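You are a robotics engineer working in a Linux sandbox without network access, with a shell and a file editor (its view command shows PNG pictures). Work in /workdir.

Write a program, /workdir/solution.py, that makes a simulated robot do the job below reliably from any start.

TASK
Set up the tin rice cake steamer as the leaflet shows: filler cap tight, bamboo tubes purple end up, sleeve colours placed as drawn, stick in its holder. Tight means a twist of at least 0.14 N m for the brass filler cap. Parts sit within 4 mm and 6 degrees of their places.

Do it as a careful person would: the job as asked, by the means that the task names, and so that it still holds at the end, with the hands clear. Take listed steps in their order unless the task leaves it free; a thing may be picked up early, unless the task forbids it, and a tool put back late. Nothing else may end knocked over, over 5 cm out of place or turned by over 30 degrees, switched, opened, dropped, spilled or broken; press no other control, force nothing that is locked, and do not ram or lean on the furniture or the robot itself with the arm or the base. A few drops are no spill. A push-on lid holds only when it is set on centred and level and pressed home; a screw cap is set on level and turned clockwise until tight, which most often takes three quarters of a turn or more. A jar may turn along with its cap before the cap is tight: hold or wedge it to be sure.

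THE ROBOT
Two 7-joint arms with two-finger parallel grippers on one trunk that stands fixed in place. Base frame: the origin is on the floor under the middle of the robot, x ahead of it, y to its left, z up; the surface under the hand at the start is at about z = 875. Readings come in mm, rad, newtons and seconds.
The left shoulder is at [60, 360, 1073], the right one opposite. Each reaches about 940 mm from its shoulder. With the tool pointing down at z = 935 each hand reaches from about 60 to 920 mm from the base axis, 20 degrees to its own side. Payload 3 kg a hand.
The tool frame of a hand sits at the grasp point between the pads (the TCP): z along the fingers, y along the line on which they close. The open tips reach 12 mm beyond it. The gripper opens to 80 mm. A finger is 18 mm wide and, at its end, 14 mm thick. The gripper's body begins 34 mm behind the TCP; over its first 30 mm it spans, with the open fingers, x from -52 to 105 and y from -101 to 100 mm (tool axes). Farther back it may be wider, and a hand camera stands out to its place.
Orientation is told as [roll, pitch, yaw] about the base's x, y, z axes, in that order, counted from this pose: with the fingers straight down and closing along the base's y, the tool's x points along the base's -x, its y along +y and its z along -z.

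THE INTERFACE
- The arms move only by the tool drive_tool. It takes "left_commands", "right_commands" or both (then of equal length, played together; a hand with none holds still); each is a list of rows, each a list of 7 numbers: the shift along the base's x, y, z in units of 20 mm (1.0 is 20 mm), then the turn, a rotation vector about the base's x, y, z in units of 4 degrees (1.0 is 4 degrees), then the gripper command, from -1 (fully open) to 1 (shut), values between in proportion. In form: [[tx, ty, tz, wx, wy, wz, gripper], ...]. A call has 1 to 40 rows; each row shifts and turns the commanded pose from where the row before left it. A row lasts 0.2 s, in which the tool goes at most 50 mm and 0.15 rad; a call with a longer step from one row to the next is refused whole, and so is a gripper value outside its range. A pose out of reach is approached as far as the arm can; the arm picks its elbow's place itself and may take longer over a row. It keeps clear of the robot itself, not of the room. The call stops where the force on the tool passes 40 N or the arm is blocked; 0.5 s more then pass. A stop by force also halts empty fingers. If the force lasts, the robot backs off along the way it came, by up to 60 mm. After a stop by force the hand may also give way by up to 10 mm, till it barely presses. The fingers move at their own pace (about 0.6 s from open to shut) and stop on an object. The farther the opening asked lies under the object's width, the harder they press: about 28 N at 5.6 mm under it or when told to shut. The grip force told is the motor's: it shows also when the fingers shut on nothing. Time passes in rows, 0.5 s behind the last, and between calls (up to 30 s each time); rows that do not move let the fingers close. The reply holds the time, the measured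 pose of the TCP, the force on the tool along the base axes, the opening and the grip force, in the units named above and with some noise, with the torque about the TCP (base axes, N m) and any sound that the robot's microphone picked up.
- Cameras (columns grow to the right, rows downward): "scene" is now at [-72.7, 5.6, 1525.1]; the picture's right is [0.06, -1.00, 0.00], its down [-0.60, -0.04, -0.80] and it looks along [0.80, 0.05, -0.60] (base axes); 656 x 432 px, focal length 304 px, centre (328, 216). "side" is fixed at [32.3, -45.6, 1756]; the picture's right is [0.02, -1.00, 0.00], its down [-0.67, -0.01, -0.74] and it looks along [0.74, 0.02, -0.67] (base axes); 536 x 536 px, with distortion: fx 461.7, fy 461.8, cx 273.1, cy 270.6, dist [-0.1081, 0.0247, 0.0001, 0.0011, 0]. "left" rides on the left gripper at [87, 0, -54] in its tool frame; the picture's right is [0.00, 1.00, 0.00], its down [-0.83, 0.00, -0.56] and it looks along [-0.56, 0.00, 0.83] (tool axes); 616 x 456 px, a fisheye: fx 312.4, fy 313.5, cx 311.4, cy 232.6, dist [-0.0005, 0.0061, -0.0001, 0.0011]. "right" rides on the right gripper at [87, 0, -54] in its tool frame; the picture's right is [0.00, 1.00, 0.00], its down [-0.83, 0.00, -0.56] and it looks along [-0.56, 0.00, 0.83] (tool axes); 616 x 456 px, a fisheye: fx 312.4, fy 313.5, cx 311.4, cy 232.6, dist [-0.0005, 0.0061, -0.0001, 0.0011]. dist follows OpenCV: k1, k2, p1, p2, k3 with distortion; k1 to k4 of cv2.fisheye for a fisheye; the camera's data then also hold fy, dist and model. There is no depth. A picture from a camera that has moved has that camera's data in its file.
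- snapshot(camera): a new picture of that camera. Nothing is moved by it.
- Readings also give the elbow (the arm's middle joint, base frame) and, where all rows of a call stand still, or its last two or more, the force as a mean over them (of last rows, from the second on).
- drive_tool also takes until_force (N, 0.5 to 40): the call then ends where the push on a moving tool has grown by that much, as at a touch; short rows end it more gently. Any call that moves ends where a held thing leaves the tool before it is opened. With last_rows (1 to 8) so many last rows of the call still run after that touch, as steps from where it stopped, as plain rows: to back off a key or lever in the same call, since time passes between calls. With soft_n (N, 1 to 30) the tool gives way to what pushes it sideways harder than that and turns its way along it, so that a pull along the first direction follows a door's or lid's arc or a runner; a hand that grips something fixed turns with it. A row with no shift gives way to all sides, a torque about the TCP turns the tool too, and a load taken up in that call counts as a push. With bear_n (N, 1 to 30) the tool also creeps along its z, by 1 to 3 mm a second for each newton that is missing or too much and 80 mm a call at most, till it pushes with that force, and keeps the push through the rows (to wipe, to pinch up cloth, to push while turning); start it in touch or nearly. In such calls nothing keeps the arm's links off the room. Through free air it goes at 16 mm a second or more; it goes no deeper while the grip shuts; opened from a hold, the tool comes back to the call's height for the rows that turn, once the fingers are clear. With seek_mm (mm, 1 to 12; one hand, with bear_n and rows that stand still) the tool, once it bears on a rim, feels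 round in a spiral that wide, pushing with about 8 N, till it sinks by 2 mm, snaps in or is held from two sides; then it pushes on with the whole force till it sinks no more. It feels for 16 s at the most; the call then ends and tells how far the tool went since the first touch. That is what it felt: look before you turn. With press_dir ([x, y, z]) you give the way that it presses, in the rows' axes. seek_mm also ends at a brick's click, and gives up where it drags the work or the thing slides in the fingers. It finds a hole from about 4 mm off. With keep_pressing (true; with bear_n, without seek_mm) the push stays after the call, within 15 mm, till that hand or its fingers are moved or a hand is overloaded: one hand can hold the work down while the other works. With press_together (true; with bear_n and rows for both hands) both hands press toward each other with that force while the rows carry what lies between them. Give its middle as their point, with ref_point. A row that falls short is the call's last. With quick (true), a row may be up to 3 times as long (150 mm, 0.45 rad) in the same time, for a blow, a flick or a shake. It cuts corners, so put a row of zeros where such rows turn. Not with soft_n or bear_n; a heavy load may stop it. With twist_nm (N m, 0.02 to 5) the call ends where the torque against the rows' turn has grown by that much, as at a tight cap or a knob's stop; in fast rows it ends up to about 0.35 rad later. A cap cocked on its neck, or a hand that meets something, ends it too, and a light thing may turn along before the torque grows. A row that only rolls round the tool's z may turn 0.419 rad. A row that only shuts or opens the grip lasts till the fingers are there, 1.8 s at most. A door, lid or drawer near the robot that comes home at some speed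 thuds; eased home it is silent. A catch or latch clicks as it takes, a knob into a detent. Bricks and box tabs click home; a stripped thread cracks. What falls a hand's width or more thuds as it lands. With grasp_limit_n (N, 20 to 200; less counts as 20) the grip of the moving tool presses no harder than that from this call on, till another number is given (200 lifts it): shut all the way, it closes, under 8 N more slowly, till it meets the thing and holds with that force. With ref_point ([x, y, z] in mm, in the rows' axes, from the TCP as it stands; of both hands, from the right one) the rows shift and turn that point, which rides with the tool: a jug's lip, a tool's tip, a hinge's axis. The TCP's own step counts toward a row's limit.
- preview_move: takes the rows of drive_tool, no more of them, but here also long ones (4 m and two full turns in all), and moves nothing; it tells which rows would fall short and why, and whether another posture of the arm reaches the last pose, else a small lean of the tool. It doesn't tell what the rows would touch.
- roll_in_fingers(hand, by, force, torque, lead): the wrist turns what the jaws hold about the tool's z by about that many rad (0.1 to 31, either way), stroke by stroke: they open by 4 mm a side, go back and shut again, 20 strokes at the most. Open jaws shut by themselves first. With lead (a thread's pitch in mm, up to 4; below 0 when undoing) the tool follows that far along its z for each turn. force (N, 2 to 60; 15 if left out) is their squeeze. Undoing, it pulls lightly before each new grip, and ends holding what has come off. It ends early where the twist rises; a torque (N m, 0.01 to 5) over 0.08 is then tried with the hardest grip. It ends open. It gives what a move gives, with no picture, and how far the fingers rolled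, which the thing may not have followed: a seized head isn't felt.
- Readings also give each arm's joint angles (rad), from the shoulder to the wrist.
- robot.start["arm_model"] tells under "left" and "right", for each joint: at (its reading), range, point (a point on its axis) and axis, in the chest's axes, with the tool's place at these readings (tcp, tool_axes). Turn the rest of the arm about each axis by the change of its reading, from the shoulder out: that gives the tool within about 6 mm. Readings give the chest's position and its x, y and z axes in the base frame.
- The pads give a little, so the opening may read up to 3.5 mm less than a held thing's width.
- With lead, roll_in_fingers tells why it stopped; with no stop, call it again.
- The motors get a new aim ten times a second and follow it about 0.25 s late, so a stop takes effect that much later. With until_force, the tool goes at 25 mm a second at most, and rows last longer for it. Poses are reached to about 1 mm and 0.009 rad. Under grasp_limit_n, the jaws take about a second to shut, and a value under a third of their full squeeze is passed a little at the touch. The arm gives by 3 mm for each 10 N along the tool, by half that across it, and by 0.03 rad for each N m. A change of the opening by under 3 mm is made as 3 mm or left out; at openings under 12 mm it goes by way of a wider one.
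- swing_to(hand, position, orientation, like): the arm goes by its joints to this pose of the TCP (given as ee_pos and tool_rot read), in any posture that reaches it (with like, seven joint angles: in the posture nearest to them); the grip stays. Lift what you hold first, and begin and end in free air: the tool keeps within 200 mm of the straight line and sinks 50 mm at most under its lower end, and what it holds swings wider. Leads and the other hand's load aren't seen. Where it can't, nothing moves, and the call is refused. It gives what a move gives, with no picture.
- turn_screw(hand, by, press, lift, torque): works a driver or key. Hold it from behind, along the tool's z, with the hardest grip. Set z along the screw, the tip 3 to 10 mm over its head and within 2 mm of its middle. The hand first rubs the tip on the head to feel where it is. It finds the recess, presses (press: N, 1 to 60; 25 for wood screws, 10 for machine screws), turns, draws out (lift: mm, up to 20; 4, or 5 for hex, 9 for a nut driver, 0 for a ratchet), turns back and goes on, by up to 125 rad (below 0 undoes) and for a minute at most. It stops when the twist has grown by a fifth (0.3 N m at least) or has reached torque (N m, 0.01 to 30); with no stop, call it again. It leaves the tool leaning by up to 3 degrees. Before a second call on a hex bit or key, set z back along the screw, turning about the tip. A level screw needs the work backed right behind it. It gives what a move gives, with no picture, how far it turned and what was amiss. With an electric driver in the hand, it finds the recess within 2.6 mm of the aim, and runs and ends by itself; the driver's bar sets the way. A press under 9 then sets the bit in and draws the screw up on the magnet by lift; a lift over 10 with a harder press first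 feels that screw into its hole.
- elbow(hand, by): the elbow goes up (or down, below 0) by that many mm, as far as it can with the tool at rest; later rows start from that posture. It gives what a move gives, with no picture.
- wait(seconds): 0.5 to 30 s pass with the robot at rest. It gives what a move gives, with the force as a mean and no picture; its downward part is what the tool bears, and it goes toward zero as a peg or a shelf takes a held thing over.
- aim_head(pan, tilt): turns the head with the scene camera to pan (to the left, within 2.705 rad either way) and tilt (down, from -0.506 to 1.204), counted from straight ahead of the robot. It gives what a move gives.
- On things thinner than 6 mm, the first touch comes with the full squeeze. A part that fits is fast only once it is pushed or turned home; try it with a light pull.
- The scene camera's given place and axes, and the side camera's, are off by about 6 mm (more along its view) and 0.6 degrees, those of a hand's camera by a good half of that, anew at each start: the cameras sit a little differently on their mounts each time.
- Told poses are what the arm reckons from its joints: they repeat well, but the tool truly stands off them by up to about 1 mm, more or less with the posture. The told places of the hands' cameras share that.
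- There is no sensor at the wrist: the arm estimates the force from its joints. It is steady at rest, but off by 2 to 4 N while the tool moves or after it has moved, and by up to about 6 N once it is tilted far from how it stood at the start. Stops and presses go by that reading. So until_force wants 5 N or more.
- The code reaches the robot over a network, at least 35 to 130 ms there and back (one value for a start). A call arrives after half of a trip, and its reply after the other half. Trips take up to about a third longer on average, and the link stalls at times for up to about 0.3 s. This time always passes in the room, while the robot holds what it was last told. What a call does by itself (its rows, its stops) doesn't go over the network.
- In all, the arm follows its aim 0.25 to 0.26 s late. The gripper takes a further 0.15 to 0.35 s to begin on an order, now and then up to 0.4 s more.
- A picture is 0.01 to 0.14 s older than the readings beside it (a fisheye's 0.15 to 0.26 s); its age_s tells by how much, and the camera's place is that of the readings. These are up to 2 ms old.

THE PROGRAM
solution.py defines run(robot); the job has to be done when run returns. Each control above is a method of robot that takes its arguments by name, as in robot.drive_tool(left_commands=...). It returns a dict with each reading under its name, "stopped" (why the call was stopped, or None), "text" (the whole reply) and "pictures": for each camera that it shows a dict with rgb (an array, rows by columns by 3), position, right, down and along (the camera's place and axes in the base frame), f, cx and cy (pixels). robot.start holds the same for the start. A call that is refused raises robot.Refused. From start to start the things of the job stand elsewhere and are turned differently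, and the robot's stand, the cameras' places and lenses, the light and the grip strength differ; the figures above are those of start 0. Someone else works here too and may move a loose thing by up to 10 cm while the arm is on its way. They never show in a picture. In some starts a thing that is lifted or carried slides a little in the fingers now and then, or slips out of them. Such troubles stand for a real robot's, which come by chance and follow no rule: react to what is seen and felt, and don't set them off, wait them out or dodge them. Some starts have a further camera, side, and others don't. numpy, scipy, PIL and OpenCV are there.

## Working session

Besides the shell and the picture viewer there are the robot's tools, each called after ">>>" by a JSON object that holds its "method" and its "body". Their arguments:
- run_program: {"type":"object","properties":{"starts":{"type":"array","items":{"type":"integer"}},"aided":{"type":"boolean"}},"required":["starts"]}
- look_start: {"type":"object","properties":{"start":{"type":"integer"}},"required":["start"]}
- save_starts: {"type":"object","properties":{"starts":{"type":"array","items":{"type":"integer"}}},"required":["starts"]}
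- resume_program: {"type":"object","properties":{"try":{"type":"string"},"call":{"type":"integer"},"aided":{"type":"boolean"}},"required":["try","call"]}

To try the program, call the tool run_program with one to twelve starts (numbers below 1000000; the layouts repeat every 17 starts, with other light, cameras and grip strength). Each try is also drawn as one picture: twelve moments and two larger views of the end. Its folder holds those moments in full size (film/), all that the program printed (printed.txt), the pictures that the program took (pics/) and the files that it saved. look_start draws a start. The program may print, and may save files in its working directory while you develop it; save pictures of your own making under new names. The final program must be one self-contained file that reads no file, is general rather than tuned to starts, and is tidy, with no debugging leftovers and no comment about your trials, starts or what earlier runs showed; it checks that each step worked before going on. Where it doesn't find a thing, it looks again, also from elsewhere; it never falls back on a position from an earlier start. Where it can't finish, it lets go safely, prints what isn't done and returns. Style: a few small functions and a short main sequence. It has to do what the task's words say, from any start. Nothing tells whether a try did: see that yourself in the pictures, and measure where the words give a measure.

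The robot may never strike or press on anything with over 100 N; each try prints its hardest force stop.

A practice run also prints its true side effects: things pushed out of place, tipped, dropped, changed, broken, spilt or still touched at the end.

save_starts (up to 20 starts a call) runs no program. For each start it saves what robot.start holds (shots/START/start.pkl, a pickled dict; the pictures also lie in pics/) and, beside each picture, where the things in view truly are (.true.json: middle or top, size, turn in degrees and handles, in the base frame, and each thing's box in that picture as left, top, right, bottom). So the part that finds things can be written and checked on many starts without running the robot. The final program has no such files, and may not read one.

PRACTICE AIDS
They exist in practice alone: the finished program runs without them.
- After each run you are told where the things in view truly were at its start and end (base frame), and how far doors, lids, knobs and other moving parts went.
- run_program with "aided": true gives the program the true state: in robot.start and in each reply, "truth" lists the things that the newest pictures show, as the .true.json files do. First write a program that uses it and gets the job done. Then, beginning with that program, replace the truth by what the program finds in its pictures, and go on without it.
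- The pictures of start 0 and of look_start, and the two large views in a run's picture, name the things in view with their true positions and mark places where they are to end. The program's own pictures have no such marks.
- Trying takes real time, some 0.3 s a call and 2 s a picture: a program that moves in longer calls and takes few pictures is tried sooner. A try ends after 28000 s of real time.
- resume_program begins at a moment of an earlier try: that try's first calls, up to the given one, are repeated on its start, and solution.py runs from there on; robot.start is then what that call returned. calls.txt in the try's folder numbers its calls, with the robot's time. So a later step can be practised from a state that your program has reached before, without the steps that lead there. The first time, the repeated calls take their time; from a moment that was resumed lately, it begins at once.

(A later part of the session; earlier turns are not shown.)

```bash
cd /workdir; cut -c1-190 runs/025_start2/out.txt
```

```text
STEP find the parts 0.0 cpu 0
   SEE rim #1 left r300 0.71 by search [667.9 237.8 874. ] d tilt 0.4  1.1s
   SEE boiler #1 left r3 0.71 by search [668.3 238.7 870.4] d[ 0.4  0.9 -3.6] tilt 0.1 ERR [ 6.3 -0.5 -4.6] tt 0 dyaw -0.1 0.5s
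   SEE leaflet #1 left r300 0.75 by search [613.2 459.8 933.8] d tilt 60.4  4.4s
   SEE rim #3 right r300 0.79 by search [686.5  -8.9 881.5] d tilt 0.2  0.9s
   SEE lid #3 right r3 0.62 by search [686.5  -9.  881.5] d[ 0. -0. -0.] tilt 0.1 ERR [-1.5 -2.   0.5] tt 0 dyaw -0.4 0.5s
   SEE tube #3 right r300 0.68 by search [ 747.5 -214.7  882.3] d tilt 0.2 ERR [-2.4 -1.4  1.3] tt 0 1.6s
   SEE tube #3 right r300 0.66 by search [ 746.1 -158.4  882.1] d tilt 0.1 ERR [-1.8 -1.3  1.1] tt 0 1.6s
   SEE tube #3 right r300 0.65 by search [ 749.1 -270.7  882.2] d tilt 0.2 ERR [-2.7 -1.4  1.2] tt 0 1.5s
   SEE sleeve #3 right r300 0.71 by search [ 643.4 -197.4  882.5] d tilt 0.3 ERR [-3.5 -1.2  1.5] tt 0 1.7s
   SEE sleeve #3 right r300 0.78 by search [ 645.2 -261.   882.8] d tilt 0.3 ERR [-3.7 -1.   1.8] tt 0 1.7s
   SEE sleeve #3 right r300 0.74 by search [ 641.9 -133.3  882.2] d tilt 0.2 ERR [-2.  -1.2  1.2] tt 0 1.7s
   SEE cap #3 right r300 0.70 by search [ 650.3 -315.4  881.2] d tilt 0.1 ERR [-2.7 -1.4  0.2] tt 0 0.9s
   SEE stick #3 right r300 0.50 by search [ 748.9 -316.   881.2] d tilt 0.3 ERR [-3.5 -1.3 -0.3] tt 1 1.5s
   MOUNT right [-0.7  0.9  2.7 -3.   3.1  0.5] [690.   -7.4 881. ] ERR [ 2.  -0.4  0. ] tt 0 dyaw -0.4
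   MOUNT left [ 0.6 -2.4 -7.7 -0.7 -0.5 -0.7] [688.5  -8.2 880.9] ERR [ 0.5 -1.2 -0.1] tt 0 dyaw 0.3
STEP read the leaflet 69.3 cpu 22
   SEE leaflet #13 left r20 0.87 by read_leaflet [607.8 461.8 936.5] d[-5.4  2.   2.7] tilt 60.1  0.0s
   COLOURS [('yellow sleeve', 'left tube'), ('blue sleeve', 'right tube'), ('red sleeve', 'front tube')]
STEP put on the lid 77.1 cpu 23
   SHORT right travel [ 633.7 -208.1 1196.7] to [ 634.1 -208.3 1198.4] [ 0.1 -0.1] F [ 0.5 -1.2  0.2] w 79.9  [0.134, 0.101, 0.131, 1.618, -0.01, 1.424, 0.265]
   SEE lid #14 right r14 0.63 by refresh [690.3  -7.6 881.8] d[1.8 0.6 0.8] tilt 0.2 ERR [ 2.3 -0.6  0.8] tt 0 dyaw -0.2 0.0s
   SEE tube #14 right r14 0.79 by refresh [ 749.3 -156.9  881.7] d[ 3.2  1.5 -0.4] tilt 0.2 ERR [ 1.4 -0.1  0.7] tt 0 0.0s
   SEE tube #14 right r14 0.84 by refresh [ 750.7 -212.9  882. ] d[ 3.3  1.8 -0.4] tilt 0.1 ERR [ 0.8 -0.   1. ] tt 0 0.0s
   SEE tube #14 right r14 0.81 by refresh [ 752.7 -269.2  881.9] d[ 3.6  1.5 -0.3] tilt 0.1 ERR [ 0.8 -0.1  0.9] tt 0 0.0s
   SEE sleeve #14 right r14 0.72 by refresh [ 647.  -196.2  882.7] d[3.6 1.2 0.2] tilt 0.2 ERR [ 0.1 -0.1  1.7] tt 0 0.0s
   SEE sleeve #14 right r14 0.80 by refresh [ 648.6 -259.6  883.2] d[3.5 1.5 0.4] tilt 0.2 ERR [-0.2  0.4  2.2] tt 0 0.0s
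   SEE sleeve #14 right r14 0.69 by refresh [ 645.4 -132.2  882.5] d[3.5 1.1 0.3] tilt 0.2 ERR [ 1.5 -0.1  1.5] tt 0 0.0s
   SEE cap #14 right r14 0.73 by refresh [ 654.4 -313.6  881.2] d[4.1 1.8 0.1] tilt 0.1 ERR [1.4 0.4 0.2] tt 0 0.0s
   SEE stick #14 right r14 0.63 by refresh [ 753.  -314.2  880.8] d[ 4.2  1.8 -0.4] tilt 0.7 ERR [ 0.3  0.1 -0.7] tt 1 0.0s
   SHORT left travel [ 658.3  231.8 1166.2] to [ 656.8  232.  1167.1] [29.9  0.1] F [-3.1 -0.3  0.4] w 79.9  [-0.038, 0.164, 0.274, 1.62, -0.047, 1.365, 0.764]
   SEE boiler #15 left r14 0.76 by measure_boiler [662.2 238.6 874.9] d[-6.1 -0.  -0.1] tilt 0.0 ERR [ 0.2 -0.4 -0.1] tt 0 dyaw -0.2 0.1s
   CHOOSE left [650.2 -37.6 907.6] [-53.2  10. ] room 13.2 stretch 597
   SEE lid #17 left r14 0.76 by pick [688.   -7.7 881.3] d[-2.3 -0.2 -0.5] tilt 0.2 ERR [-0.  -0.7  0.3] tt 0 dyaw 0.2 0.0s
   LOAD lid #18 left 0.55 tcp in thing [  0.1 -50.3  26.5] tilt 0.3 w 38.9 ERR [-0.9  0.6 -0. ] tt 0 dyaw 0.3
   CHOOSE left [611.8 238.7 999.3] [-90.2   9.8] room 42.4 stretch 498
   LOAD lid #19 left 0.54 tcp in thing [  0.8 -50.2  25.9] tilt 0.5 w 38.9 ERR [0.1 0.5 0.3] tt 0 dyaw 1.7
   SHORT left insert [ 612.7  240.  1033.8] to [ 612.   238.8 1032.9] [-90.8  10. ] F [-1.5  0.  -3.6] w 38.9  [-0.243, 0.087, 0.419, 2.079, 0.168, 0.967, -1.503]
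   STOP left insert [ 612.7  240.1 1000. ] to [612.7 240.  993.8] [-91.1  10.1] F [ 1.1 -0.1 -0.4] w 38.9 stopped in row 13 (left hand): the force on t 
   SEE lid #20 left r10 0.57 by in_place [662.9 237.9 972.9] d[ 0.7 -0.8 -0. ] tilt 0.4 ERR [-0.2 -1.1 -0.1] tt 0 dyaw 0.8 0.0s
STEP put on the cap 123.7 cpu 24
   SEE tube #21 right r14 0.82 by refresh [ 749.4 -156.7  881.5] d[ 0.1  0.3 -0.2] tilt 0.2 ERR [1.5 0.2 0.5] tt 0 0.0s
   SEE tube #21 right r14 0.84 by refresh [ 750.6 -212.7  882.1] d[-0.1  0.1  0.1] tilt 0.2 ERR [0.7 0.1 1.1] tt 0 0.0s
   SEE tube #21 right r14 0.80 by refresh [ 752.8 -268.8  881.6] d[ 0.   0.3 -0.4] tilt 0.1 ERR [0.8 0.2 0.6] tt 0 0.0s
   SEE sleeve #21 right r14 0.71 by refresh [ 646.9 -196.2  883. ] d[-0.1 -0.   0.3] tilt 0.3 ERR [ 0.  -0.2  2. ] tt 0 0.0s
   SEE sleeve #21 right r14 0.82 by refresh [ 648.8 -259.5  883.2] d[ 0.1  0.  -0. ] tilt 0.2 ERR [-0.1  0.4  2.2] tt 0 0.0s
   SEE sleeve #21 right r14 0.65 by refresh [ 645.3 -132.3  882.6] d[-0.1 -0.1  0.1] tilt 0.2 ERR [ 1.4 -0.2  1.6] tt 0 0.0s
   SEE cap #21 right r14 0.75 by refresh [ 654.3 -313.5  881.3] d[-0.1  0.2  0.1] tilt 0.2 ERR [1.3 0.5 0.3] tt 0 0.0s
   SEE stick #21 right r14 0.63 by refresh [ 756.4 -314.6  880.4] d[ 3.3 -0.4 -0.4] tilt 0.5 ERR [ 2.6  0.1 -0.1] tt 0 0.0s
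   CHOOSE right [ 654.2 -313.5  908.3] [64.5 24. ] room 11.0 stretch 477
   SEE cap #22 right r14 0.58 by pick [ 654.3 -315.2  881.7] d[-0.  -1.7  0.4] tilt 0.2 ERR [ 1.2 -1.2  0.7] tt 0 0.0s
   LOAD cap #23 right 0.12 tcp in thing [-0.2  1.  27.2] tilt 0.3 w 30.8 ERR [ 0.2 -1.4  0.5] tt 0
   CHOOSE right [662.6   7.4 908.2] [41.3 23.8] room 12.6 stretch 544
   STOP right put_down [662.2   8.  908.9] to [662.6   7.4 890.2] [41.5 23.8] F [1.7 0.3 0.4] w 30.8 stopped in row 13 (right hand): the force on  
  MISHAP choose: there is no room for the left hand
cap there is no room for the left hand
   SEE cap #24 left r10 0.03 LOW by in_place [716.4 240.8 990. ] d[-1.5  4.1  0. ] tilt 0.0 ERR [ 53.4 232.8 109. ] tt 0 0.0s
put on the cap: it is not in its place
   SEE tube #25 right r14 0.82 by refresh [ 749.4 -156.6  881.5] d[-0.   0.  -0.1] tilt 0.2 ERR [1.6 0.2 0.5] tt 0 0.0s
   SEE tube #25 right r14 0.82 by refresh [ 750.5 -212.4  881.9] d[-0.1  0.3 -0.2] tilt 0.3 ERR [0.6 0.3 0.9] tt 0 0.0s
   SEE tube #25 right r14 0.77 by refresh [ 753.3 -269.1  881.4] d[ 0.6 -0.3 -0.1] tilt 0.1 ERR [ 1.4 -0.1  0.4] tt 0 0.0s
   SEE sleeve #25 right r14 0.75 by refresh [ 646.9 -195.9  883.4] d[0.  0.3 0.4] tilt 0.2 ERR [0.  0.1 2.4] tt 0 0.0s
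   SEE sleeve #25 right r14 0.78 by refresh [ 649.  -259.1  883.1] d[ 0.2  0.4 -0.1] tilt 0.2 ERR [0.1 0.9 2.1] tt 0 0.0s
   SEE sleeve #25 right r14 0.69 by refresh [ 645.3 -132.4  883.1] d[-0.1 -0.1  0.5] tilt 0.2 ERR [ 1.4 -0.3  2.1] tt 0 0.0s
   SEE cap #25 right r14 0.70 by refresh [665.    7.9 881.6] d[ 1.9  0.6 -0. ] tilt 0.4 ERR [ 1.9 -0.   0.6] tt 0 0.0s
   SEE stick #25 right r14 0.65 by refresh [ 756.5 -315.2  880.1] d[ 0.2 -0.6 -0.2] tilt 0.5 ERR [ 2.8 -0.3 -0.4] tt 0 0.0s
   CHOOSE left [664.8   8.  908.6] [-40.2  12. ] room 14.0 stretch 577
   SEE cap #26 left r14 0.71 by pick [662.5   7.7 881.1] d[-2.5 -0.3 -0.6] tilt 0.4 ERR [-0.5 -0.2  0.1] tt 0 0.0s
   LOAD cap #27 left 0.62 tcp in thing [ 0.4  0.6 27.3] tilt 0.5 w 30.8 ERR [-0.2  0.6 -0.2] tt 0
   CHOOSE left [ 718.5  236.2 1017.2] [-90.6  11.5] room 11.9 stretch 598
   LOAD cap #28 left 0.40 tcp in thing [-0.7  0.2 27.3] tilt 0.1 w 30.8 ERR [ 0.3  0.1 -0. ] tt 0
   SEE pipe #28 left r8 0.87 by insert [717.  238.8 995. ] d[-0.9  2.1  0. ] tilt 0.0  0.0s
   STOP left insert [ 717.4  239.2 1017. ] to [ 717.3  239.4 1011.2] [-90.5  11.8] F [0.8 1.  2. ] w 30.8 stopped in row 8 (left hand): the force on th 
   SEE cap #29 left r10 0.71 by in_place [716.7 238.1 990. ] d[-0.3 -0.6 -0. ] tilt 0.1 ERR [-0.3 -0.9 -0. ] tt 0 0.0s
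STEP tighten the cap 212.8 cpu 27
   SEE holder #30 right r8 0.60 by hold_boiler [600.9 166.2 959. ] d[1.6 1.  0. ] tilt 0.0  0.0s
   SEE cap #31 left r8 0.74 by tighten [717.2 236.8 989.5] d[ 0.5 -1.3 -0.5] tilt 0.2 ERR [-0.8 -1.2 -0.5] tt 0 0.0s
   STOP left tighten [ 718.3  236.  1015.1] to [ 717.1  236.8 1015.3] [-64.   11.9] F [1.5 0.5 0.8] w 30.4 stopped in row 19 (left hand): the torque gre 
   TORQUE 0.20 [-80.   11.9]
   SHORT left tighten [ 716.6  236.4 1017.6] to [ 717.1  236.8 1016. ] [55.4 11.9] F [ 1.6 -0.3 -0.3] w 38.3  [-0.262, 0.431, 0.569, 1.712, -0.494, 1.04, 1.473]
   TORQUE 0.51 [39.4 11.9]
   SEE cap #32 left r10 0.69 by in_place [717.3 235.4 984. ] d[ 0.3 -3.4  0. ] tilt 0.1 ERR [-0.8 -0.6  0. ] tt 0 0.0s
STEP put in the left tube 380.9 cpu 28
   SEE tube #33 right r14 0.79 by refresh [ 750.1 -156.7  881.3] d[ 0.8 -0.  -0.1] tilt 0.2 ERR [2.2 0.1 0.3] tt 0 0.0s
   SEE tube #33 right r14 0.86 by refresh [ 751.6 -212.7  881.6] d[ 1.  -0.2 -0.3] tilt 0.2 ERR [1.6 0.  0.6] tt 0 0.0s
   SEE tube #33 right r14 0.81 by refresh [ 753.2 -269.   881.3] d[-0.1  0.1 -0.2] tilt 0.1 ERR [ 1.3 -0.1  0.3] tt 0 0.0s
   SEE sleeve #33 right r14 0.75 by refresh [ 647.2 -196.1  883.3] d[ 0.3 -0.2 -0.1] tilt 0.2 ERR [ 0.3 -0.1  2.3] tt 0 0.0s
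   SEE sleeve #33 right r14 0.83 by refresh [ 649.1 -259.9  882.9] d[ 0.1 -0.8 -0.2] tilt 0.3 ERR [0.2 0.2 1.9] tt 0 0.0s
   SEE sleeve #33 right r14 0.69 by refresh [ 645.6 -132.6  883. ] d[ 0.3 -0.2 -0.1] tilt 0.3 ERR [ 1.7 -0.5  2. ] tt 0 0.0s
   SEE stick #33 right r14 0.66 by refresh [ 756.7 -315.3  879.7] d[ 0.2 -0.1 -0.4] tilt 0.5 ERR [ 2.9 -0.4 -0.8] tt 0 0.0s
   CHOOSE right [ 750.3 -157.  1013.3] [-43.6  20. ] room 12.4 stretch 627
   SEE tube #34 right r14 0.75 by pick [ 749.8 -156.3  881.5] d[-0.4  0.4  0.1] tilt 0.2 ERR [1.6 0.5 0.5] tt 0 0.0s
   SHORT right pick [ 750.9 -156.1 1057.8] to [ 749.5 -156.7 1058.4] [-43.5  20. ] F [ 0.7 -0.2 -1.3] w 29.5  [0.325, 0.466, 0.035, 1.506, -0.382, 1.044, 1.288]
   LOAD tube #35 right 0.87 tcp in thing [ -0.3  -0.4 131.2] tilt 0.6 w 29.5 ERR [ 1.8 -1.2  0.6] tt 1
   CHOOSE right [ 662.8    7.4 1012.2] [31.3 20.3] room 67.8 stretch 572
   STOP right put_down [ 663.2    8.1 1013.2] to [662.8   7.4 994.2] [31.3 20.3] F [ 1.8 -0.3  1. ] w 29.5 stopped in row 13 (right hand): the force on  
  MISHAP choose: there is no room for the left hand
left tube there is no room for the left hand
   SEE tube #36 left r10 0.00 LOW by in_place [672.1 273.  982.2] d[-12.9  -9.7  -0.7] tilt 0.3 ERR [  9.  265.6 101.2] tt 0 0.0s
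put in the left tube: it is not in its place
   SEE tube #37 right r14 0.72 by refresh [665.6   7.8 881.6] d[ 1.8  0.1 -0.4] tilt 0.2 ERR [2.4 0.8 0.6] tt 0 0.0s
   SEE tube #37 right r14 0.84 by refresh [ 751.  -212.7  881.4] d[-0.6  0.  -0.2] tilt 0.1 ERR [1.  0.2 0.4] tt 0 0.0s
   SEE tube #37 right r14 0.80 by refresh [ 753.5 -269.2  881.1] d[ 0.3 -0.1 -0.2] tilt 0.0 ERR [ 1.5 -0.2  0.1] tt 0 0.0s
   SEE sleeve #37 right r14 0.76 by refresh [ 646.7 -196.   883.6] d[-0.6  0.1  0.3] tilt 0.2 ERR [-0.2 -0.   2.6] tt 0 0.0s
   SEE sleeve #37 right r14 0.81 by refresh [ 649.  -259.4  882.6] d[-0.1  0.5 -0.3] tilt 0.4 ERR [0.2 0.7 1.6] tt 0 0.0s
   SEE sleeve #37 right r14 0.67 by refresh [ 644.9 -132.7  883.3] d[-0.7 -0.   0.3] tilt 0.3 ERR [ 1.  -0.6  2.3] tt 0 0.0s
   SEE stick #37 right r14 0.68 by refresh [ 756.9 -315.6  879.5] d[ 0.2 -0.3 -0.3] tilt 0.5 ERR [ 3.1 -0.6 -1. ] tt 0 0.0s
   CHOOSE left [ 665.3    7.8 1013.6] [-30.2  20. ] room 51.6 stretch 571
   SEE tube #38 left r14 0.56 by pick [663.2   6.  881. ] d[-2.5 -1.8 -0.6] tilt 0.3 ERR [-0.  -0.6 -0. ] tt 0 0.0s
   LOAD tube #39 left 0.70 tcp in thing [ -0.1  -0.3 132.6] tilt 0.2 w 29.3 ERR [ 0.  -1.3  0.4] tt 0
   CHOOSE left [ 684.9  282.8 1115.6] [-7.1 20. ] room 22.0 stretch 534
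   LOAD tube #40 left 0.80 tcp in thing [ -0.   -0.1 132.1] tilt 0.3 w 29.3 ERR [ 1.  -0.8  0.5] tt 0
   SEE lid #40 left r8 0.64 by insert [662.6 235.7 973. ] d[-0.3 -2.1  0.1] tilt 0.0 ERR [ 0.6 -1.3  0. ] tt 0 dyaw 0.8 0.1s
   STOP left insert [ 684.4  282.1 1114.6] to [ 683.9  281.6 1109.1] [-7.1 20.4] F [ 0.  -0.3  1.5] w 29.3 stopped in row 13 (left hand): the force on t 
   SEE tube #41 left r10 0.62 by in_place [685.5 282.1 982.3] d[ 1.6  1.1 -0.7] tilt 0.1 ERR [ 1.3  0.2 -0.7] tt 0 0.0s
STEP put in the right tube 466.0 cpu 31
   SHORT right travel [ 638.1 -232.4 1198.4] to [ 638.8 -230.9 1198.4] [-0.3  0.2] F [ 0.7 -0.3  1.5] w 79.6  [0.002, 0.096, 0.23, 1.625, -0.024, 1.421, 0.237]
   SEE tube #42 right r14 0.84 by refresh [ 752.1 -212.7  881.2] d[ 1.1 -0.1 -0.2] tilt 0.2 ERR [ 2.  -0.   0.2] tt 0 0.0s
   SEE tube #42 right r14 0.82 by refresh [ 753.8 -269.1  880.8] d[ 0.3  0.  -0.3] tilt 0.1 ERR [ 1.9 -0.2 -0.2] tt 0 0.0s
   SEE sleeve #42 right r14 0.74 by refresh [ 647.3 -196.3  883.8] d[ 0.6 -0.3  0.2] tilt 0.2 ERR [ 0.4 -0.4  2.8] tt 0 0.0s
   SEE sleeve #42 right r14 0.83 by refresh [ 649.4 -259.8  882.7] d[ 0.4 -0.4  0. ] tilt 0.4 ERR [0.6 0.4 1.6] tt 0 0.0s
   SEE sleeve #42 right r14 0.65 by refresh [ 645.6 -132.8  883.5] d[ 0.7 -0.1  0.2] tilt 0.3 ERR [ 1.7 -0.7  2.5] tt 0 0.0s
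   SEE stick #42 right r14 0.70 by refresh [ 757.6 -316.1  879.4] d[ 0.7 -0.5 -0.1] tilt 0.5 ERR [ 3.8 -0.8 -1.1] tt 0 0.0s
   CHOOSE right [ 752.  -213.2 1013.2] [-48.  20.] room 15.3 stretch 615
   SEE tube #43 right r14 0.78 by pick [ 751.6 -212.2  881.7] d[-0.5  0.5  0.4] tilt 0.3 ERR [1.4 0.5 0.7] tt 0 0.0s
   LOAD tube #44 right 0.83 tcp in thing [ -1.   -1.1 131.8] tilt 0.5 w 29.3 ERR [ 1.3 -0.9  0.9] tt 1
   CHOOSE right [ 662.6    6.3 1012.7] [31.3 20.3] room 68.3 stretch 572
   STOP right put_down [ 663.1    5.9 1014.4] to [662.6   6.3 994.7] [31.2 20.4] F [0.9 0.8 1.9] w 29.3 stopped in row 12 (right hand): the force on  
  MISHAP choose: there is no room for the left hand
right tube there is no room for the left hand
   SEE tube #45 left r10 0.00 LOW by in_place [690.1 185.4 983.3] d[ 6.6 -5.   0.3] tilt 0.2 ERR [  6.1 -96.8   0.3] tt 0 0.0s
put in the right tube: it is not in its place
   SEE tube #46 right r14 0.67 by refresh [666.3   5.  882.3] d[ 1.7 -1.1 -0.3] tilt 0.3 ERR [1.9 0.1 1.3] tt 0 0.0s
   SEE tube #46 right r14 0.81 by refresh [ 753.6 -269.2  880.6] d[-0.2 -0.1 -0.2] tilt 0.0 ERR [ 1.6 -0.2 -0.4] tt 0 0.0s
   SEE sleeve #46 right r14 0.74 by refresh [ 646.3 -195.7  884. ] d[-1.   0.6  0.2] tilt 0.3 ERR [-0.6  0.1  3. ] tt 0 0.0s
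   SEE sleeve #46 right r14 0.80 by refresh [ 649.  -259.7  882.3] d[-0.5  0.1 -0.4] tilt 0.3 ERR [0.1 0.5 1.3] tt 0 0.0s
   SEE sleeve #46 right r14 0.68 by refresh [ 644.7 -132.8  883.8] d[-0.9 -0.   0.3] tilt 0.4 ERR [ 0.8 -0.6  2.8] tt 0 0.1s
   SEE stick #46 right r14 0.67 by refresh [ 757.7 -316.1  879. ] d[ 0.1  0.  -0.4] tilt 0.6 ERR [ 3.8 -0.9 -1.5] tt 0 0.0s
   CHOOSE left [ 665.6    5.2 1014.3] [-30.4  20. ] room 52.2 stretch 573
   SHORT left travel [ 664.4    6.1 1069.8] to [ 665.6    5.2 1069.3] [-30.8  19.9] F [0.7 1.5 0.2] w 43.9  [-0.019, 0.358, 0.609, 1.775, -0.295, 0.735, 0.173]
   SEE tube #47 left r14 0.62 by pick [663.8   3.9 881. ] d[-2.5 -1.1 -1.2] tilt 0.3 ERR [-0.4 -0.7  0. ] tt 0 0.0s
   LOAD tube #48 left 0.70 tcp in thing [ -0.6   0.3 131.6] tilt 0.2 w 29.5 ERR [-0.3 -1.2  0.4] tt 0
   CHOOSE left [ 682.9  191.1 1114.6] [ 4.8 20. ] room 14.1 stretch 553
   LOAD tube #49 left 0.79 tcp in thing [  0.3   0.6 131.4] tilt 0.1 w 29.5 ERR [ 0.4 -0.8  0.2] tt 0
   SEE lid #49 left r8 0.48 by insert [662.  235.7 973. ] d[-0.5 -0.1  0. ] tilt 0.0 ERR [ 0.  -1.3  0. ] tt 0 dyaw 0.7 0.0s
   STOP left insert [ 683.9  191.4 1114.9] to [ 683.2  191.1 1108.4] [ 4.7 20.4] F [ 1.1 -0.9  2.2] w 29.5 stopped in row 14 (left hand): the force on t 
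   SEE tube #50 left r10 0.65 by in_place [685.7 191.  982.7] d[ 2.8  0.7 -0.3] tilt 0.2 ERR [ 2.5 -0.8 -0.3] tt 0 0.0s
STEP put in the front tube 549.8 cpu 34
   SEE tube #51 right r14 0.82 by refresh [ 753.6 -269.2  880.4] d[ 0.   0.  -0.2] tilt 0.0 ERR [ 1.7 -0.1 -0.6] tt 0 0.0s
   SEE sleeve #51 right r14 0.70 by refresh [ 646.6 -196.2  884.1] d[ 0.3 -0.5  0.1] tilt 0.3 ERR [-0.3 -0.3  3.1] tt 0 0.0s
   SEE sleeve #51 right r14 0.83 by refresh [ 648.9 -259.9  882.5] d[-0.1 -0.2  0.2] tilt 0.4 ERR [0.1 0.3 1.5] tt 0 0.0s
   SEE sleeve #51 right r14 0.68 by refresh [ 644.9 -133.1  884. ] d[ 0.1 -0.3  0.1] tilt 0.3 ERR [ 1.  -0.9  3. ] tt 0 0.0s
   SEE stick #51 right r14 0.68 by refresh [ 758.1 -316.1  878.7] d[ 0.4  0.  -0.3] tilt 0.7 ERR [ 4.1 -0.9 -1.8] tt 0 0.0s
   CHOOSE right [ 753.7 -269.1 1012.4] [-52.5  20. ] room 13.0 stretch 607
   SEE tube #52 right r14 0.75 by pick [ 753.7 -269.1  881.4] d[0. 0. 1.] tilt 0.2 ERR [ 1.4 -0.1  0.4] tt 0 0.0s
   LOAD tube #53 right 0.84 tcp in thing [  0.2  -0.6 131.7] tilt 0.3 w 29.2 ERR [ 1.4 -0.4  0.7] tt 0
   CHOOSE right [ 663.8    6.6 1012.6] [31.3 20.2] room 68.1 stretch 573
   STOP right put_down [ 663.8    6.6 1013.3] to [663.8   6.6 994.6] [31.3 20.2] F [2.4 1.4 1.7] w 29.2 stopped in row 13 (right hand): the force on  
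  MISHAP choose: there is no room for the left hand
front tube there is no room for the left hand
   SEE tube #54 left r10 0.00 LOW by in_place [602.1 238.9 983.1] d[-9.9  3.   0.1] tilt 0.2 ERR [-81.8 -42.9   0.1] tt 0 0.0s
put in the front tube: it is not in its place
   SEE tube #55 right r14 0.70 by refresh [665.    7.6 881.6] d[ 2.4 -0.3 -0. ] tilt 0.2 ERR [1.9 0.4 0.6] tt 0 0.0s
   SEE sleeve #55 right r14 0.70 by refresh [ 646.2 -195.6  884.3] d[-0.4  0.6  0.2] tilt 0.3 ERR [-0.7  0.2  3.3] tt 0 0.0s
   SEE sleeve #55 right r14 0.80 by refresh [ 649.  -259.7  882.1] d[ 0.1  0.2 -0.3] tilt 0.4 ERR [0.2 0.5 1.1] tt 0 0.0s
   SEE sleeve #55 right r14 0.68 by refresh [ 644.5 -132.6  884.2] d[-0.4  0.5  0.3] tilt 0.3 ERR [ 0.7 -0.5  3.2] tt 0 0.0s
   SEE stick #55 right r14 0.68 by refresh [ 758.4 -316.6  878.5] d[ 0.4 -0.5 -0.2] tilt 0.7 ERR [ 4.4 -1.4 -2. ] tt 0 0.0s
   CHOOSE left [ 664.8    7.2 1013.6] [-30.3  20. ] room 51.6 stretch 571
   SEE tube #56 left r14 0.62 by pick [662.5   5.1 880.9] d[-2.5 -2.4 -0.7] tilt 0.3 ERR [-0.6 -1.5 -0.1] tt 0 0.0s
   LOAD tube #57 left 0.69 tcp in thing [ -0.8   1.  131.8] tilt 0.1 w 29.5 ERR [ 0.5 -1.4  0.1] tt 0
   CHOOSE left [ 611.4  236.8 1114.8] [-12.7  20. ] room 28.6 stretch 477
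   LOAD tube #58 left 0.71 tcp in thing [ -0.8   0.2 132.5] tilt 0.2 w 29.5 ERR [ 0.9 -0.8  0.3] tt 0
   SEE lid #58 left r8 0.64 by insert [662.5 236.1 973. ] d[ 0.5  0.4 -0. ] tilt 0.0 ERR [ 0.5 -0.9  0. ] tt 0 dyaw 0.4 0.0s
   STOP left insert [ 612.4  236.8 1115.6] to [ 611.8  236.9 1109.5] [-12.8  19.7] F [ 0.3 -0.7  2.2] w 29.5 stopped in row 14 (left hand): the force on t 
   SEE tube #59 left r10 0.79 by in_place [611.7 236.4 983.2] d[-0.8 -0.2  0.2] tilt 0.1 ERR [-0.3 -1.4  0.2] tt 0 0.0s
STEP put in the yellow sleeve 635.2 cpu 37
   SEE sleeve #60 right r14 0.67 by refresh [ 646.2 -196.   884.3] d[ 0.  -0.4  0. ] tilt 0.3 ERR [-0.8 -0.2  3.3] tt 0 0.0s
   SEE sleeve #60 right r14 0.80 by refresh [ 649.  -259.8  881.9] d[-0.1 -0.2 -0.2] tilt 0.3 ERR [0.1 0.3 0.9] tt 0 0.0s
   SEE sleeve #60 right r14 0.62 by refresh [ 644.5 -132.7  883.9] d[-0.1 -0.2 -0.3] tilt 0.3 ERR [ 0.6 -0.6  2.9] tt 0 0.0s
   SEE stick #60 right r14 0.68 by refresh [ 758.8 -316.3  878.3] d[ 0.4  0.3 -0.2] tilt 0.7 ERR [ 4.7 -1.  -2.2] tt 0 0.0s
   CHOOSE right [ 644.7 -132.6  947.9] [-48.8  20. ] room 15.8 stretch 533
   SEE sleeve #61 right r14 0.72 by pick [ 645.5 -131.4  881.9] d[ 1.   1.3 -2. ] tilt 0.2 ERR [1.5 0.5 0.9] tt 0 0.0s
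   SHORT right pick [ 645.4 -130.6  947.2] to [ 645.4 -131.6  945.9] [-48.5  20. ] F [-0.5  0.6  1.7] w 54.0  [0.003, 0.391, 0.471, 1.944, -0.689, 0.867, 1.74]
   LOAD sleeve #62 right 0.68 tcp in thing [-1.1  0.3 66.1] tilt 0.9 w 39.4 ERR [ 1.2 -0.2  0.1] tt 1
   CHOOSE right [662.9   5.6 947. ] [31.3 20.1] room 28.8 stretch 558
   STOP right put_down [663.2   6.2 947.5] to [662.9   5.6 929. ] [31.4 20.2] F [ 1.4  1.5 -0.3] w 39.4 stopped in row 12 (right hand): the force on  
  MISHAP choose: there is no room for the left hand
yellow sleeve there is no room for the left hand
   POSTURE right [-0.737, -0.384, 0.576, 2.046, 0.209, 1.433, -0.23]
   SEE sleeve #63 left r10 0.17 LOW by in_place [ 688.8  277.4 1006.2] d[ 3.4 -4.7 -0.1] tilt 0.0 ERR [ 25.8 269.4 125.2] tt 0 0.0s
put in the yellow sleeve: it is not in its place
   SEE sleeve #64 right r14 0.73 by refresh [ 646.2 -195.8  884.7] d[-0.   0.2  0.4] tilt 0.3 ERR [-0.8  0.   3.7] tt 0 0.0s
   SEE sleeve #64 right r14 0.81 by refresh [ 649.  -259.6  882. ] d[0.1 0.2 0.1] tilt 0.3 ERR [0.1 0.5 1. ] tt 0 0.0s
   SEE sleeve #64 right r14 0.62 by refresh [664.3   8.1 881.8] d[0.4 0.7 0.4] tilt 0.5 ERR [ 1.5 -0.2  0.8] tt 0 0.0s
   SEE stick #64 right r14 0.68 by refresh [ 759. -317.  878.] d[ 0.2 -0.6 -0.2] tilt 0.8 ERR [ 4.9 -1.7 -2.5] tt 0 0.0s
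   CHOOSE left [664.6   7.6 945.8] [-40.2  20. ] room 17.8 stretch 556
   POSTURE right [-0.766, -0.389, 0.6, 2.039, 0.216, 1.44, -0.234]
   SEE sleeve #65 left r14 0.66 by pick [662.1   7.3 881. ] d[-2.2 -0.8 -0.8] tilt 0.2 ERR [-0.7 -0.8 -0. ] tt 0 0.0s
   LOAD sleeve #66 left 0.64 tcp in thing [-0.1  0.6 63.9] tilt 0.7 w 40.5 ERR [-0.2 -0.7  0.1] tt 1
   CHOOSE left [ 686.8  282.5 1108.2] [-77.1  19.9] room 15.5 stretch 614
   POSTURE right [-0.766, -0.389, 0.6, 2.039, 0.216, 1.44, -0.234]
   LOAD sleeve #67 left 0.66 tcp in thing [-0.9  0.5 64.8] tilt 0.8 w 40.5 ERR [ 0.3 -0.6  0.4] tt 1
   SEE tube #67 left r8 0.76 by insert [684.8 280.9 982.3] d[-0.7 -1.2 -0.1] tilt 0.3 ERR [ 0.7 -0.7 -0.8] tt 0 0.0s
   SHORT left insert [ 685.9  283.1 1107.2] to [ 685.8  282.9 1109.1] [-77.3  20.6] F [ 1.4 -1.6  0.8] w 40.5  [-0.234, 0.182, 0.29, 1.794, 0.332, 1.094, -1.442]
   POSTURE right [-0.766, -0.389, 0.6, 2.039, 0.216, 1.44, -0.234]
   SEE sleeve #68 left r10 0.62 by in_place [ 684.7  282.6 1006.3] d[-0.1  1.6  0. ] tilt 0.2 ERR [ 0.8 -0.4 -0.7] tt 0 0.0s
STEP put in the blue sleeve 727.9 cpu 39
   SEE sleeve #69 right r14 0.68 by refresh [ 646.4 -196.5  884.8] d[ 0.2 -0.7  0.1] tilt 0.2 ERR [-0.6 -0.6  3.8] tt 0 0.0s
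   SEE sleeve #69 right r14 0.82 by refresh [ 648.9 -259.9  882.4] d[-0.2 -0.2  0.4] tilt 0.2 ERR [-0.   0.2  1.4] tt 0 0.0s
   SEE stick #69 right r14 0.70 by refresh [ 759.5 -316.5  877.9] d[ 0.5  0.5 -0.1] tilt 0.8 ERR [ 5.4 -1.1 -2.6] tt 0 0.0s
   CHOOSE right [ 649.1 -259.7  946.4] [49.7 20. ] room 13.3 stretch 472
   SEE sleeve #70 right r14 0.79 by pick [ 649.5 -260.2  881.7] d[ 0.7 -0.3 -0.6] tilt 0.1 ERR [ 0.6 -0.1  0.7] tt 0 0.1s
   LOAD sleeve #71 right 0.73 tcp in thing [-0.7 -0.1 63.9] tilt 0.2 w 39.4 ERR [1.  0.4 0.9] tt 0
   CHOOSE right [662.8   6.4 944.8] [31.3 20.1] room 28.2 stretch 558
   STOP right put_down [663.4   6.1 945.4] to [662.8   6.4 926.8] [31.3 19.6] F [-0.3 -0.4  0.4] w 39.4 stopped in row 13 (right hand): the force on  
  MISHAP choose: there is no room for the left hand
blue sleeve there is no room for the left hand
   SEE sleeve #72 left r10 0.04 LOW by in_place [ 680.6  193.  1006.5] d[-5.1  1.9 -0.2] tilt 0.1 ERR [ -3.5 -90.   -0.5] tt 0 0.0s
put in the blue sleeve: it is not in its place
   SEE sleeve #73 right r14 0.71 by refresh [ 646.5 -195.2  884.7] d[ 0.1  1.3 -0.2] tilt 0.2 ERR [-0.5  0.7  3.7] tt 0 0.0s
   SEE sleeve #73 right r14 0.78 by refresh [664.4   6.3 881. ] d[ 0.9  0.2 -0.5] tilt 0.5 ERR [2.5 0.6 0. ] tt 0 0.0s
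   SEE stick #73 right r14 0.70 by refresh [ 759.9 -317.9  877.6] d[ 0.3 -1.4 -0.3] tilt 0.9 ERR [ 5.7 -2.4 -2.9] tt 0 0.0s
   CHOOSE left [664.7   6.8 945. ] [-40.3  20. ] room 18.5 stretch 556
   SEE sleeve #74 left r14 0.82 by pick [662.1   5.  880.7] d[-2.3 -1.4 -0.3] tilt 0.2 ERR [ 0.2 -1.  -0.3] tt 0 0.0s
   LOAD sleeve #75 left 0.69 tcp in thing [ 0.8 -0.  63.5] tilt 0.2 w 40.3 ERR [-0.3 -0.5  0.2] tt 0
   CHOOSE left [ 685.6  191.9 1108.2] [74.9 19.9] room 15.0 stretch 653
   LOAD sleeve #76 left 0.65 tcp in thing [ 1.7 -0.3 64.2] tilt 0.4 w 40.3 ERR [-0.1 -1.6 -0. ] tt 0
   SEE tube #76 left r8 0.74 by insert [684.7 191.5 982.8] d[-1.   0.5  0.2] tilt 0.3 ERR [ 1.4 -0.4 -0.2] tt 0 0.0s
   SEE sleeve #77 left r10 0.70 by in_place [ 685.1  191.2 1006.6] d[ 0.5 -0.3 -0.3] tilt 0.1 ERR [ 1.1 -0.8 -0.4] tt 0 0.0s
STEP put in the red sleeve 821.8 cpu 42
   SHORT left travel [ 519.2  381.  1209. ] to [ 520.  380. 1210.] [ 0.2 -0.3] F [0.2 0.5 0.3] w 79.9  [-0.072, -0.316, 0.024, 2.053, 0.002, 1.408, -0.045]
   SEE sleeve #78 right r14 0.73 by refresh [ 646.8 -196.8  884.7] d[ 0.3 -1.6 -0. ] tilt 0.2 ERR [-0.1 -0.9  3.7] tt 0 0.0s
   SEE stick #78 right r14 0.71 by refresh [ 759.8 -316.6  877.7] d[-0.1  1.3  0. ] tilt 0.9 ERR [ 5.5 -1.2 -2.9] tt 0 0.0s
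   CHOOSE right [ 646.9 -197.   948.7] [15.5 20. ] room 49.7 stretch 466
   SEE sleeve #79 right r14 0.73 by pick [ 647.1 -195.9  882. ] d[ 0.3  0.9 -2.7] tilt 0.1 ERR [0.1 0.1 1. ] tt 0 0.0s
   LOAD sleeve #80 right 0.61 tcp in thing [ 0.2 -0.7 64.5] tilt 0.4 w 39.2 ERR [ 0.8 -0.2  0.4] tt 1
   CHOOSE right [664.2   6.  945.5] [31.3 19.8] room 27.5 stretch 560
   STOP right put_down [665.    6.4 945.7] to [664.2   6.  927.5] [31. 20.] F [0.1 1.7 0.6] w 39.2 stopped in row 13 (right hand): the force on  
  MISHAP choose: there is no room for the left hand
red sleeve there is no room for the left hand
   SEE sleeve #81 left r10 0.05 LOW by in_place [ 612.5  231.2 1006.9] d[ 0.8 -5.2 -0.3] tilt 0.1 ERR [-71.5  39.3  -0.1] tt 0 0.0s
put in the red sleeve: it is not in its place
   SEE sleeve #82 right r14 0.68 by refresh [665.1   7.5 881.3] d[ 0.8 -0.1  0.1] tilt 0.4 ERR [2.2 0.2 0.3] tt 0 0.0s
   SEE stick #82 right r14 0.65 by refresh [ 759.7 -318.3  877.4] d[-0.1 -1.7 -0.2] tilt 0.9 ERR [ 5.3 -2.8 -3.1] tt 0 0.0s
   CHOOSE left [665.3   7.  945.3] [-40.3  20. ] room 18.7 stretch 557
   SEE sleeve #83 left r14 0.75 by pick [662.9   6.4 880.9] d[-2.2 -1.1 -0.4] tilt 0.2 ERR [-0.  -0.7 -0.1] tt 0 0.0s
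   LOAD sleeve #84 left 0.66 tcp in thing [ 0.8  0.2 64.1] tilt 0.3 w 40.3 ERR [ 0.2 -0.6 -0.2] tt 0
   CHOOSE left [ 612.6  236.8 1109.3] [-12.6  19.9] room 26.9 stretch 511
   LOAD sleeve #85 left 0.64 tcp in thing [ 1.3  1.3 64.8] tilt 0.6 w 40.3 ERR [-0.9 -0.7  0.5] tt 0
   SEE tube #85 left r8 0.76 by insert [612.8 235.9 982.9] d[ 1.  -0.5 -0.3] tilt 0.3 ERR [ 0.5 -1.8 -0.1] tt 0 0.0s
   SHORT left insert [ 614.2  237.9 1107.6] to [ 613.9  238.1 1109.7] [-12.4  19.9] F [ 1.  -0.6  1.4] w 40.3  [0.051, -0.129, 0.162, 2.232, 0.038, 0.689, -0.028]
   SEE sleeve #86 left r10 0.62 by in_place [ 611.9  236.1 1006.7] d[-0.8  0.1 -0.2] tilt 0.3 ERR [-0.1 -1.7 -0.3] tt 0 0.0s
STEP put in the stick 910.5 cpu 45
   SEE stick #87 right r14 0.76 by refresh [ 759.4 -314.6  877.6] d[-0.3  3.7  0.2] tilt 0.9 ERR [ 5.   0.4 -2.9] tt 0 0.0s
   CHOOSE right [ 756.9 -314.6 1036.6] [ 3.7 28. ] room 108.3 stretch 549
   SEE stick #88 right r14 0.76 by pick [ 758.6 -314.   880.2] d[-0.8  0.5  2.6] tilt 1.0 ERR [ 4.1  0.7 -0.3] tt 0 0.0s
   LOAD stick #89 right 0.67 tcp in thing [  1.1  -0.7 158.2] tilt 1.2 w 15.1 ERR [2.2 0.1 0.5] tt 0
   CHOOSE right [ 602.   166.7 1057.1] [44.2 26.8] room 24.5 stretch 617
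   LOAD stick #90 right 0.62 tcp in thing [  1.8   0.1 157.8] tilt 0.1 w 15.1 ERR [1.8 0.1 0.8] tt 1
   SEE holder #90 right r8 0.69 by insert [600.8 165.2 958.9] d[-0.1 -1.  -0. ] tilt 0.0  0.0s
   STOP right insert [ 602.   166.8 1057.1] to [ 602.   166.7 1050.7] [44.6 26.8] F [ 0.5 -0.2  2.7] w 15.1 stopped in row 26 (right hand): the force on  
   SEE stick #91 left r10 0.67 by in_place [600.1 163.4 898.5] d[-0.7 -1.9 -0.5] tilt 0.1 ERR [ 1.  -1.5 -0. ] tt 0 0.0s
The steamer is set up.
```

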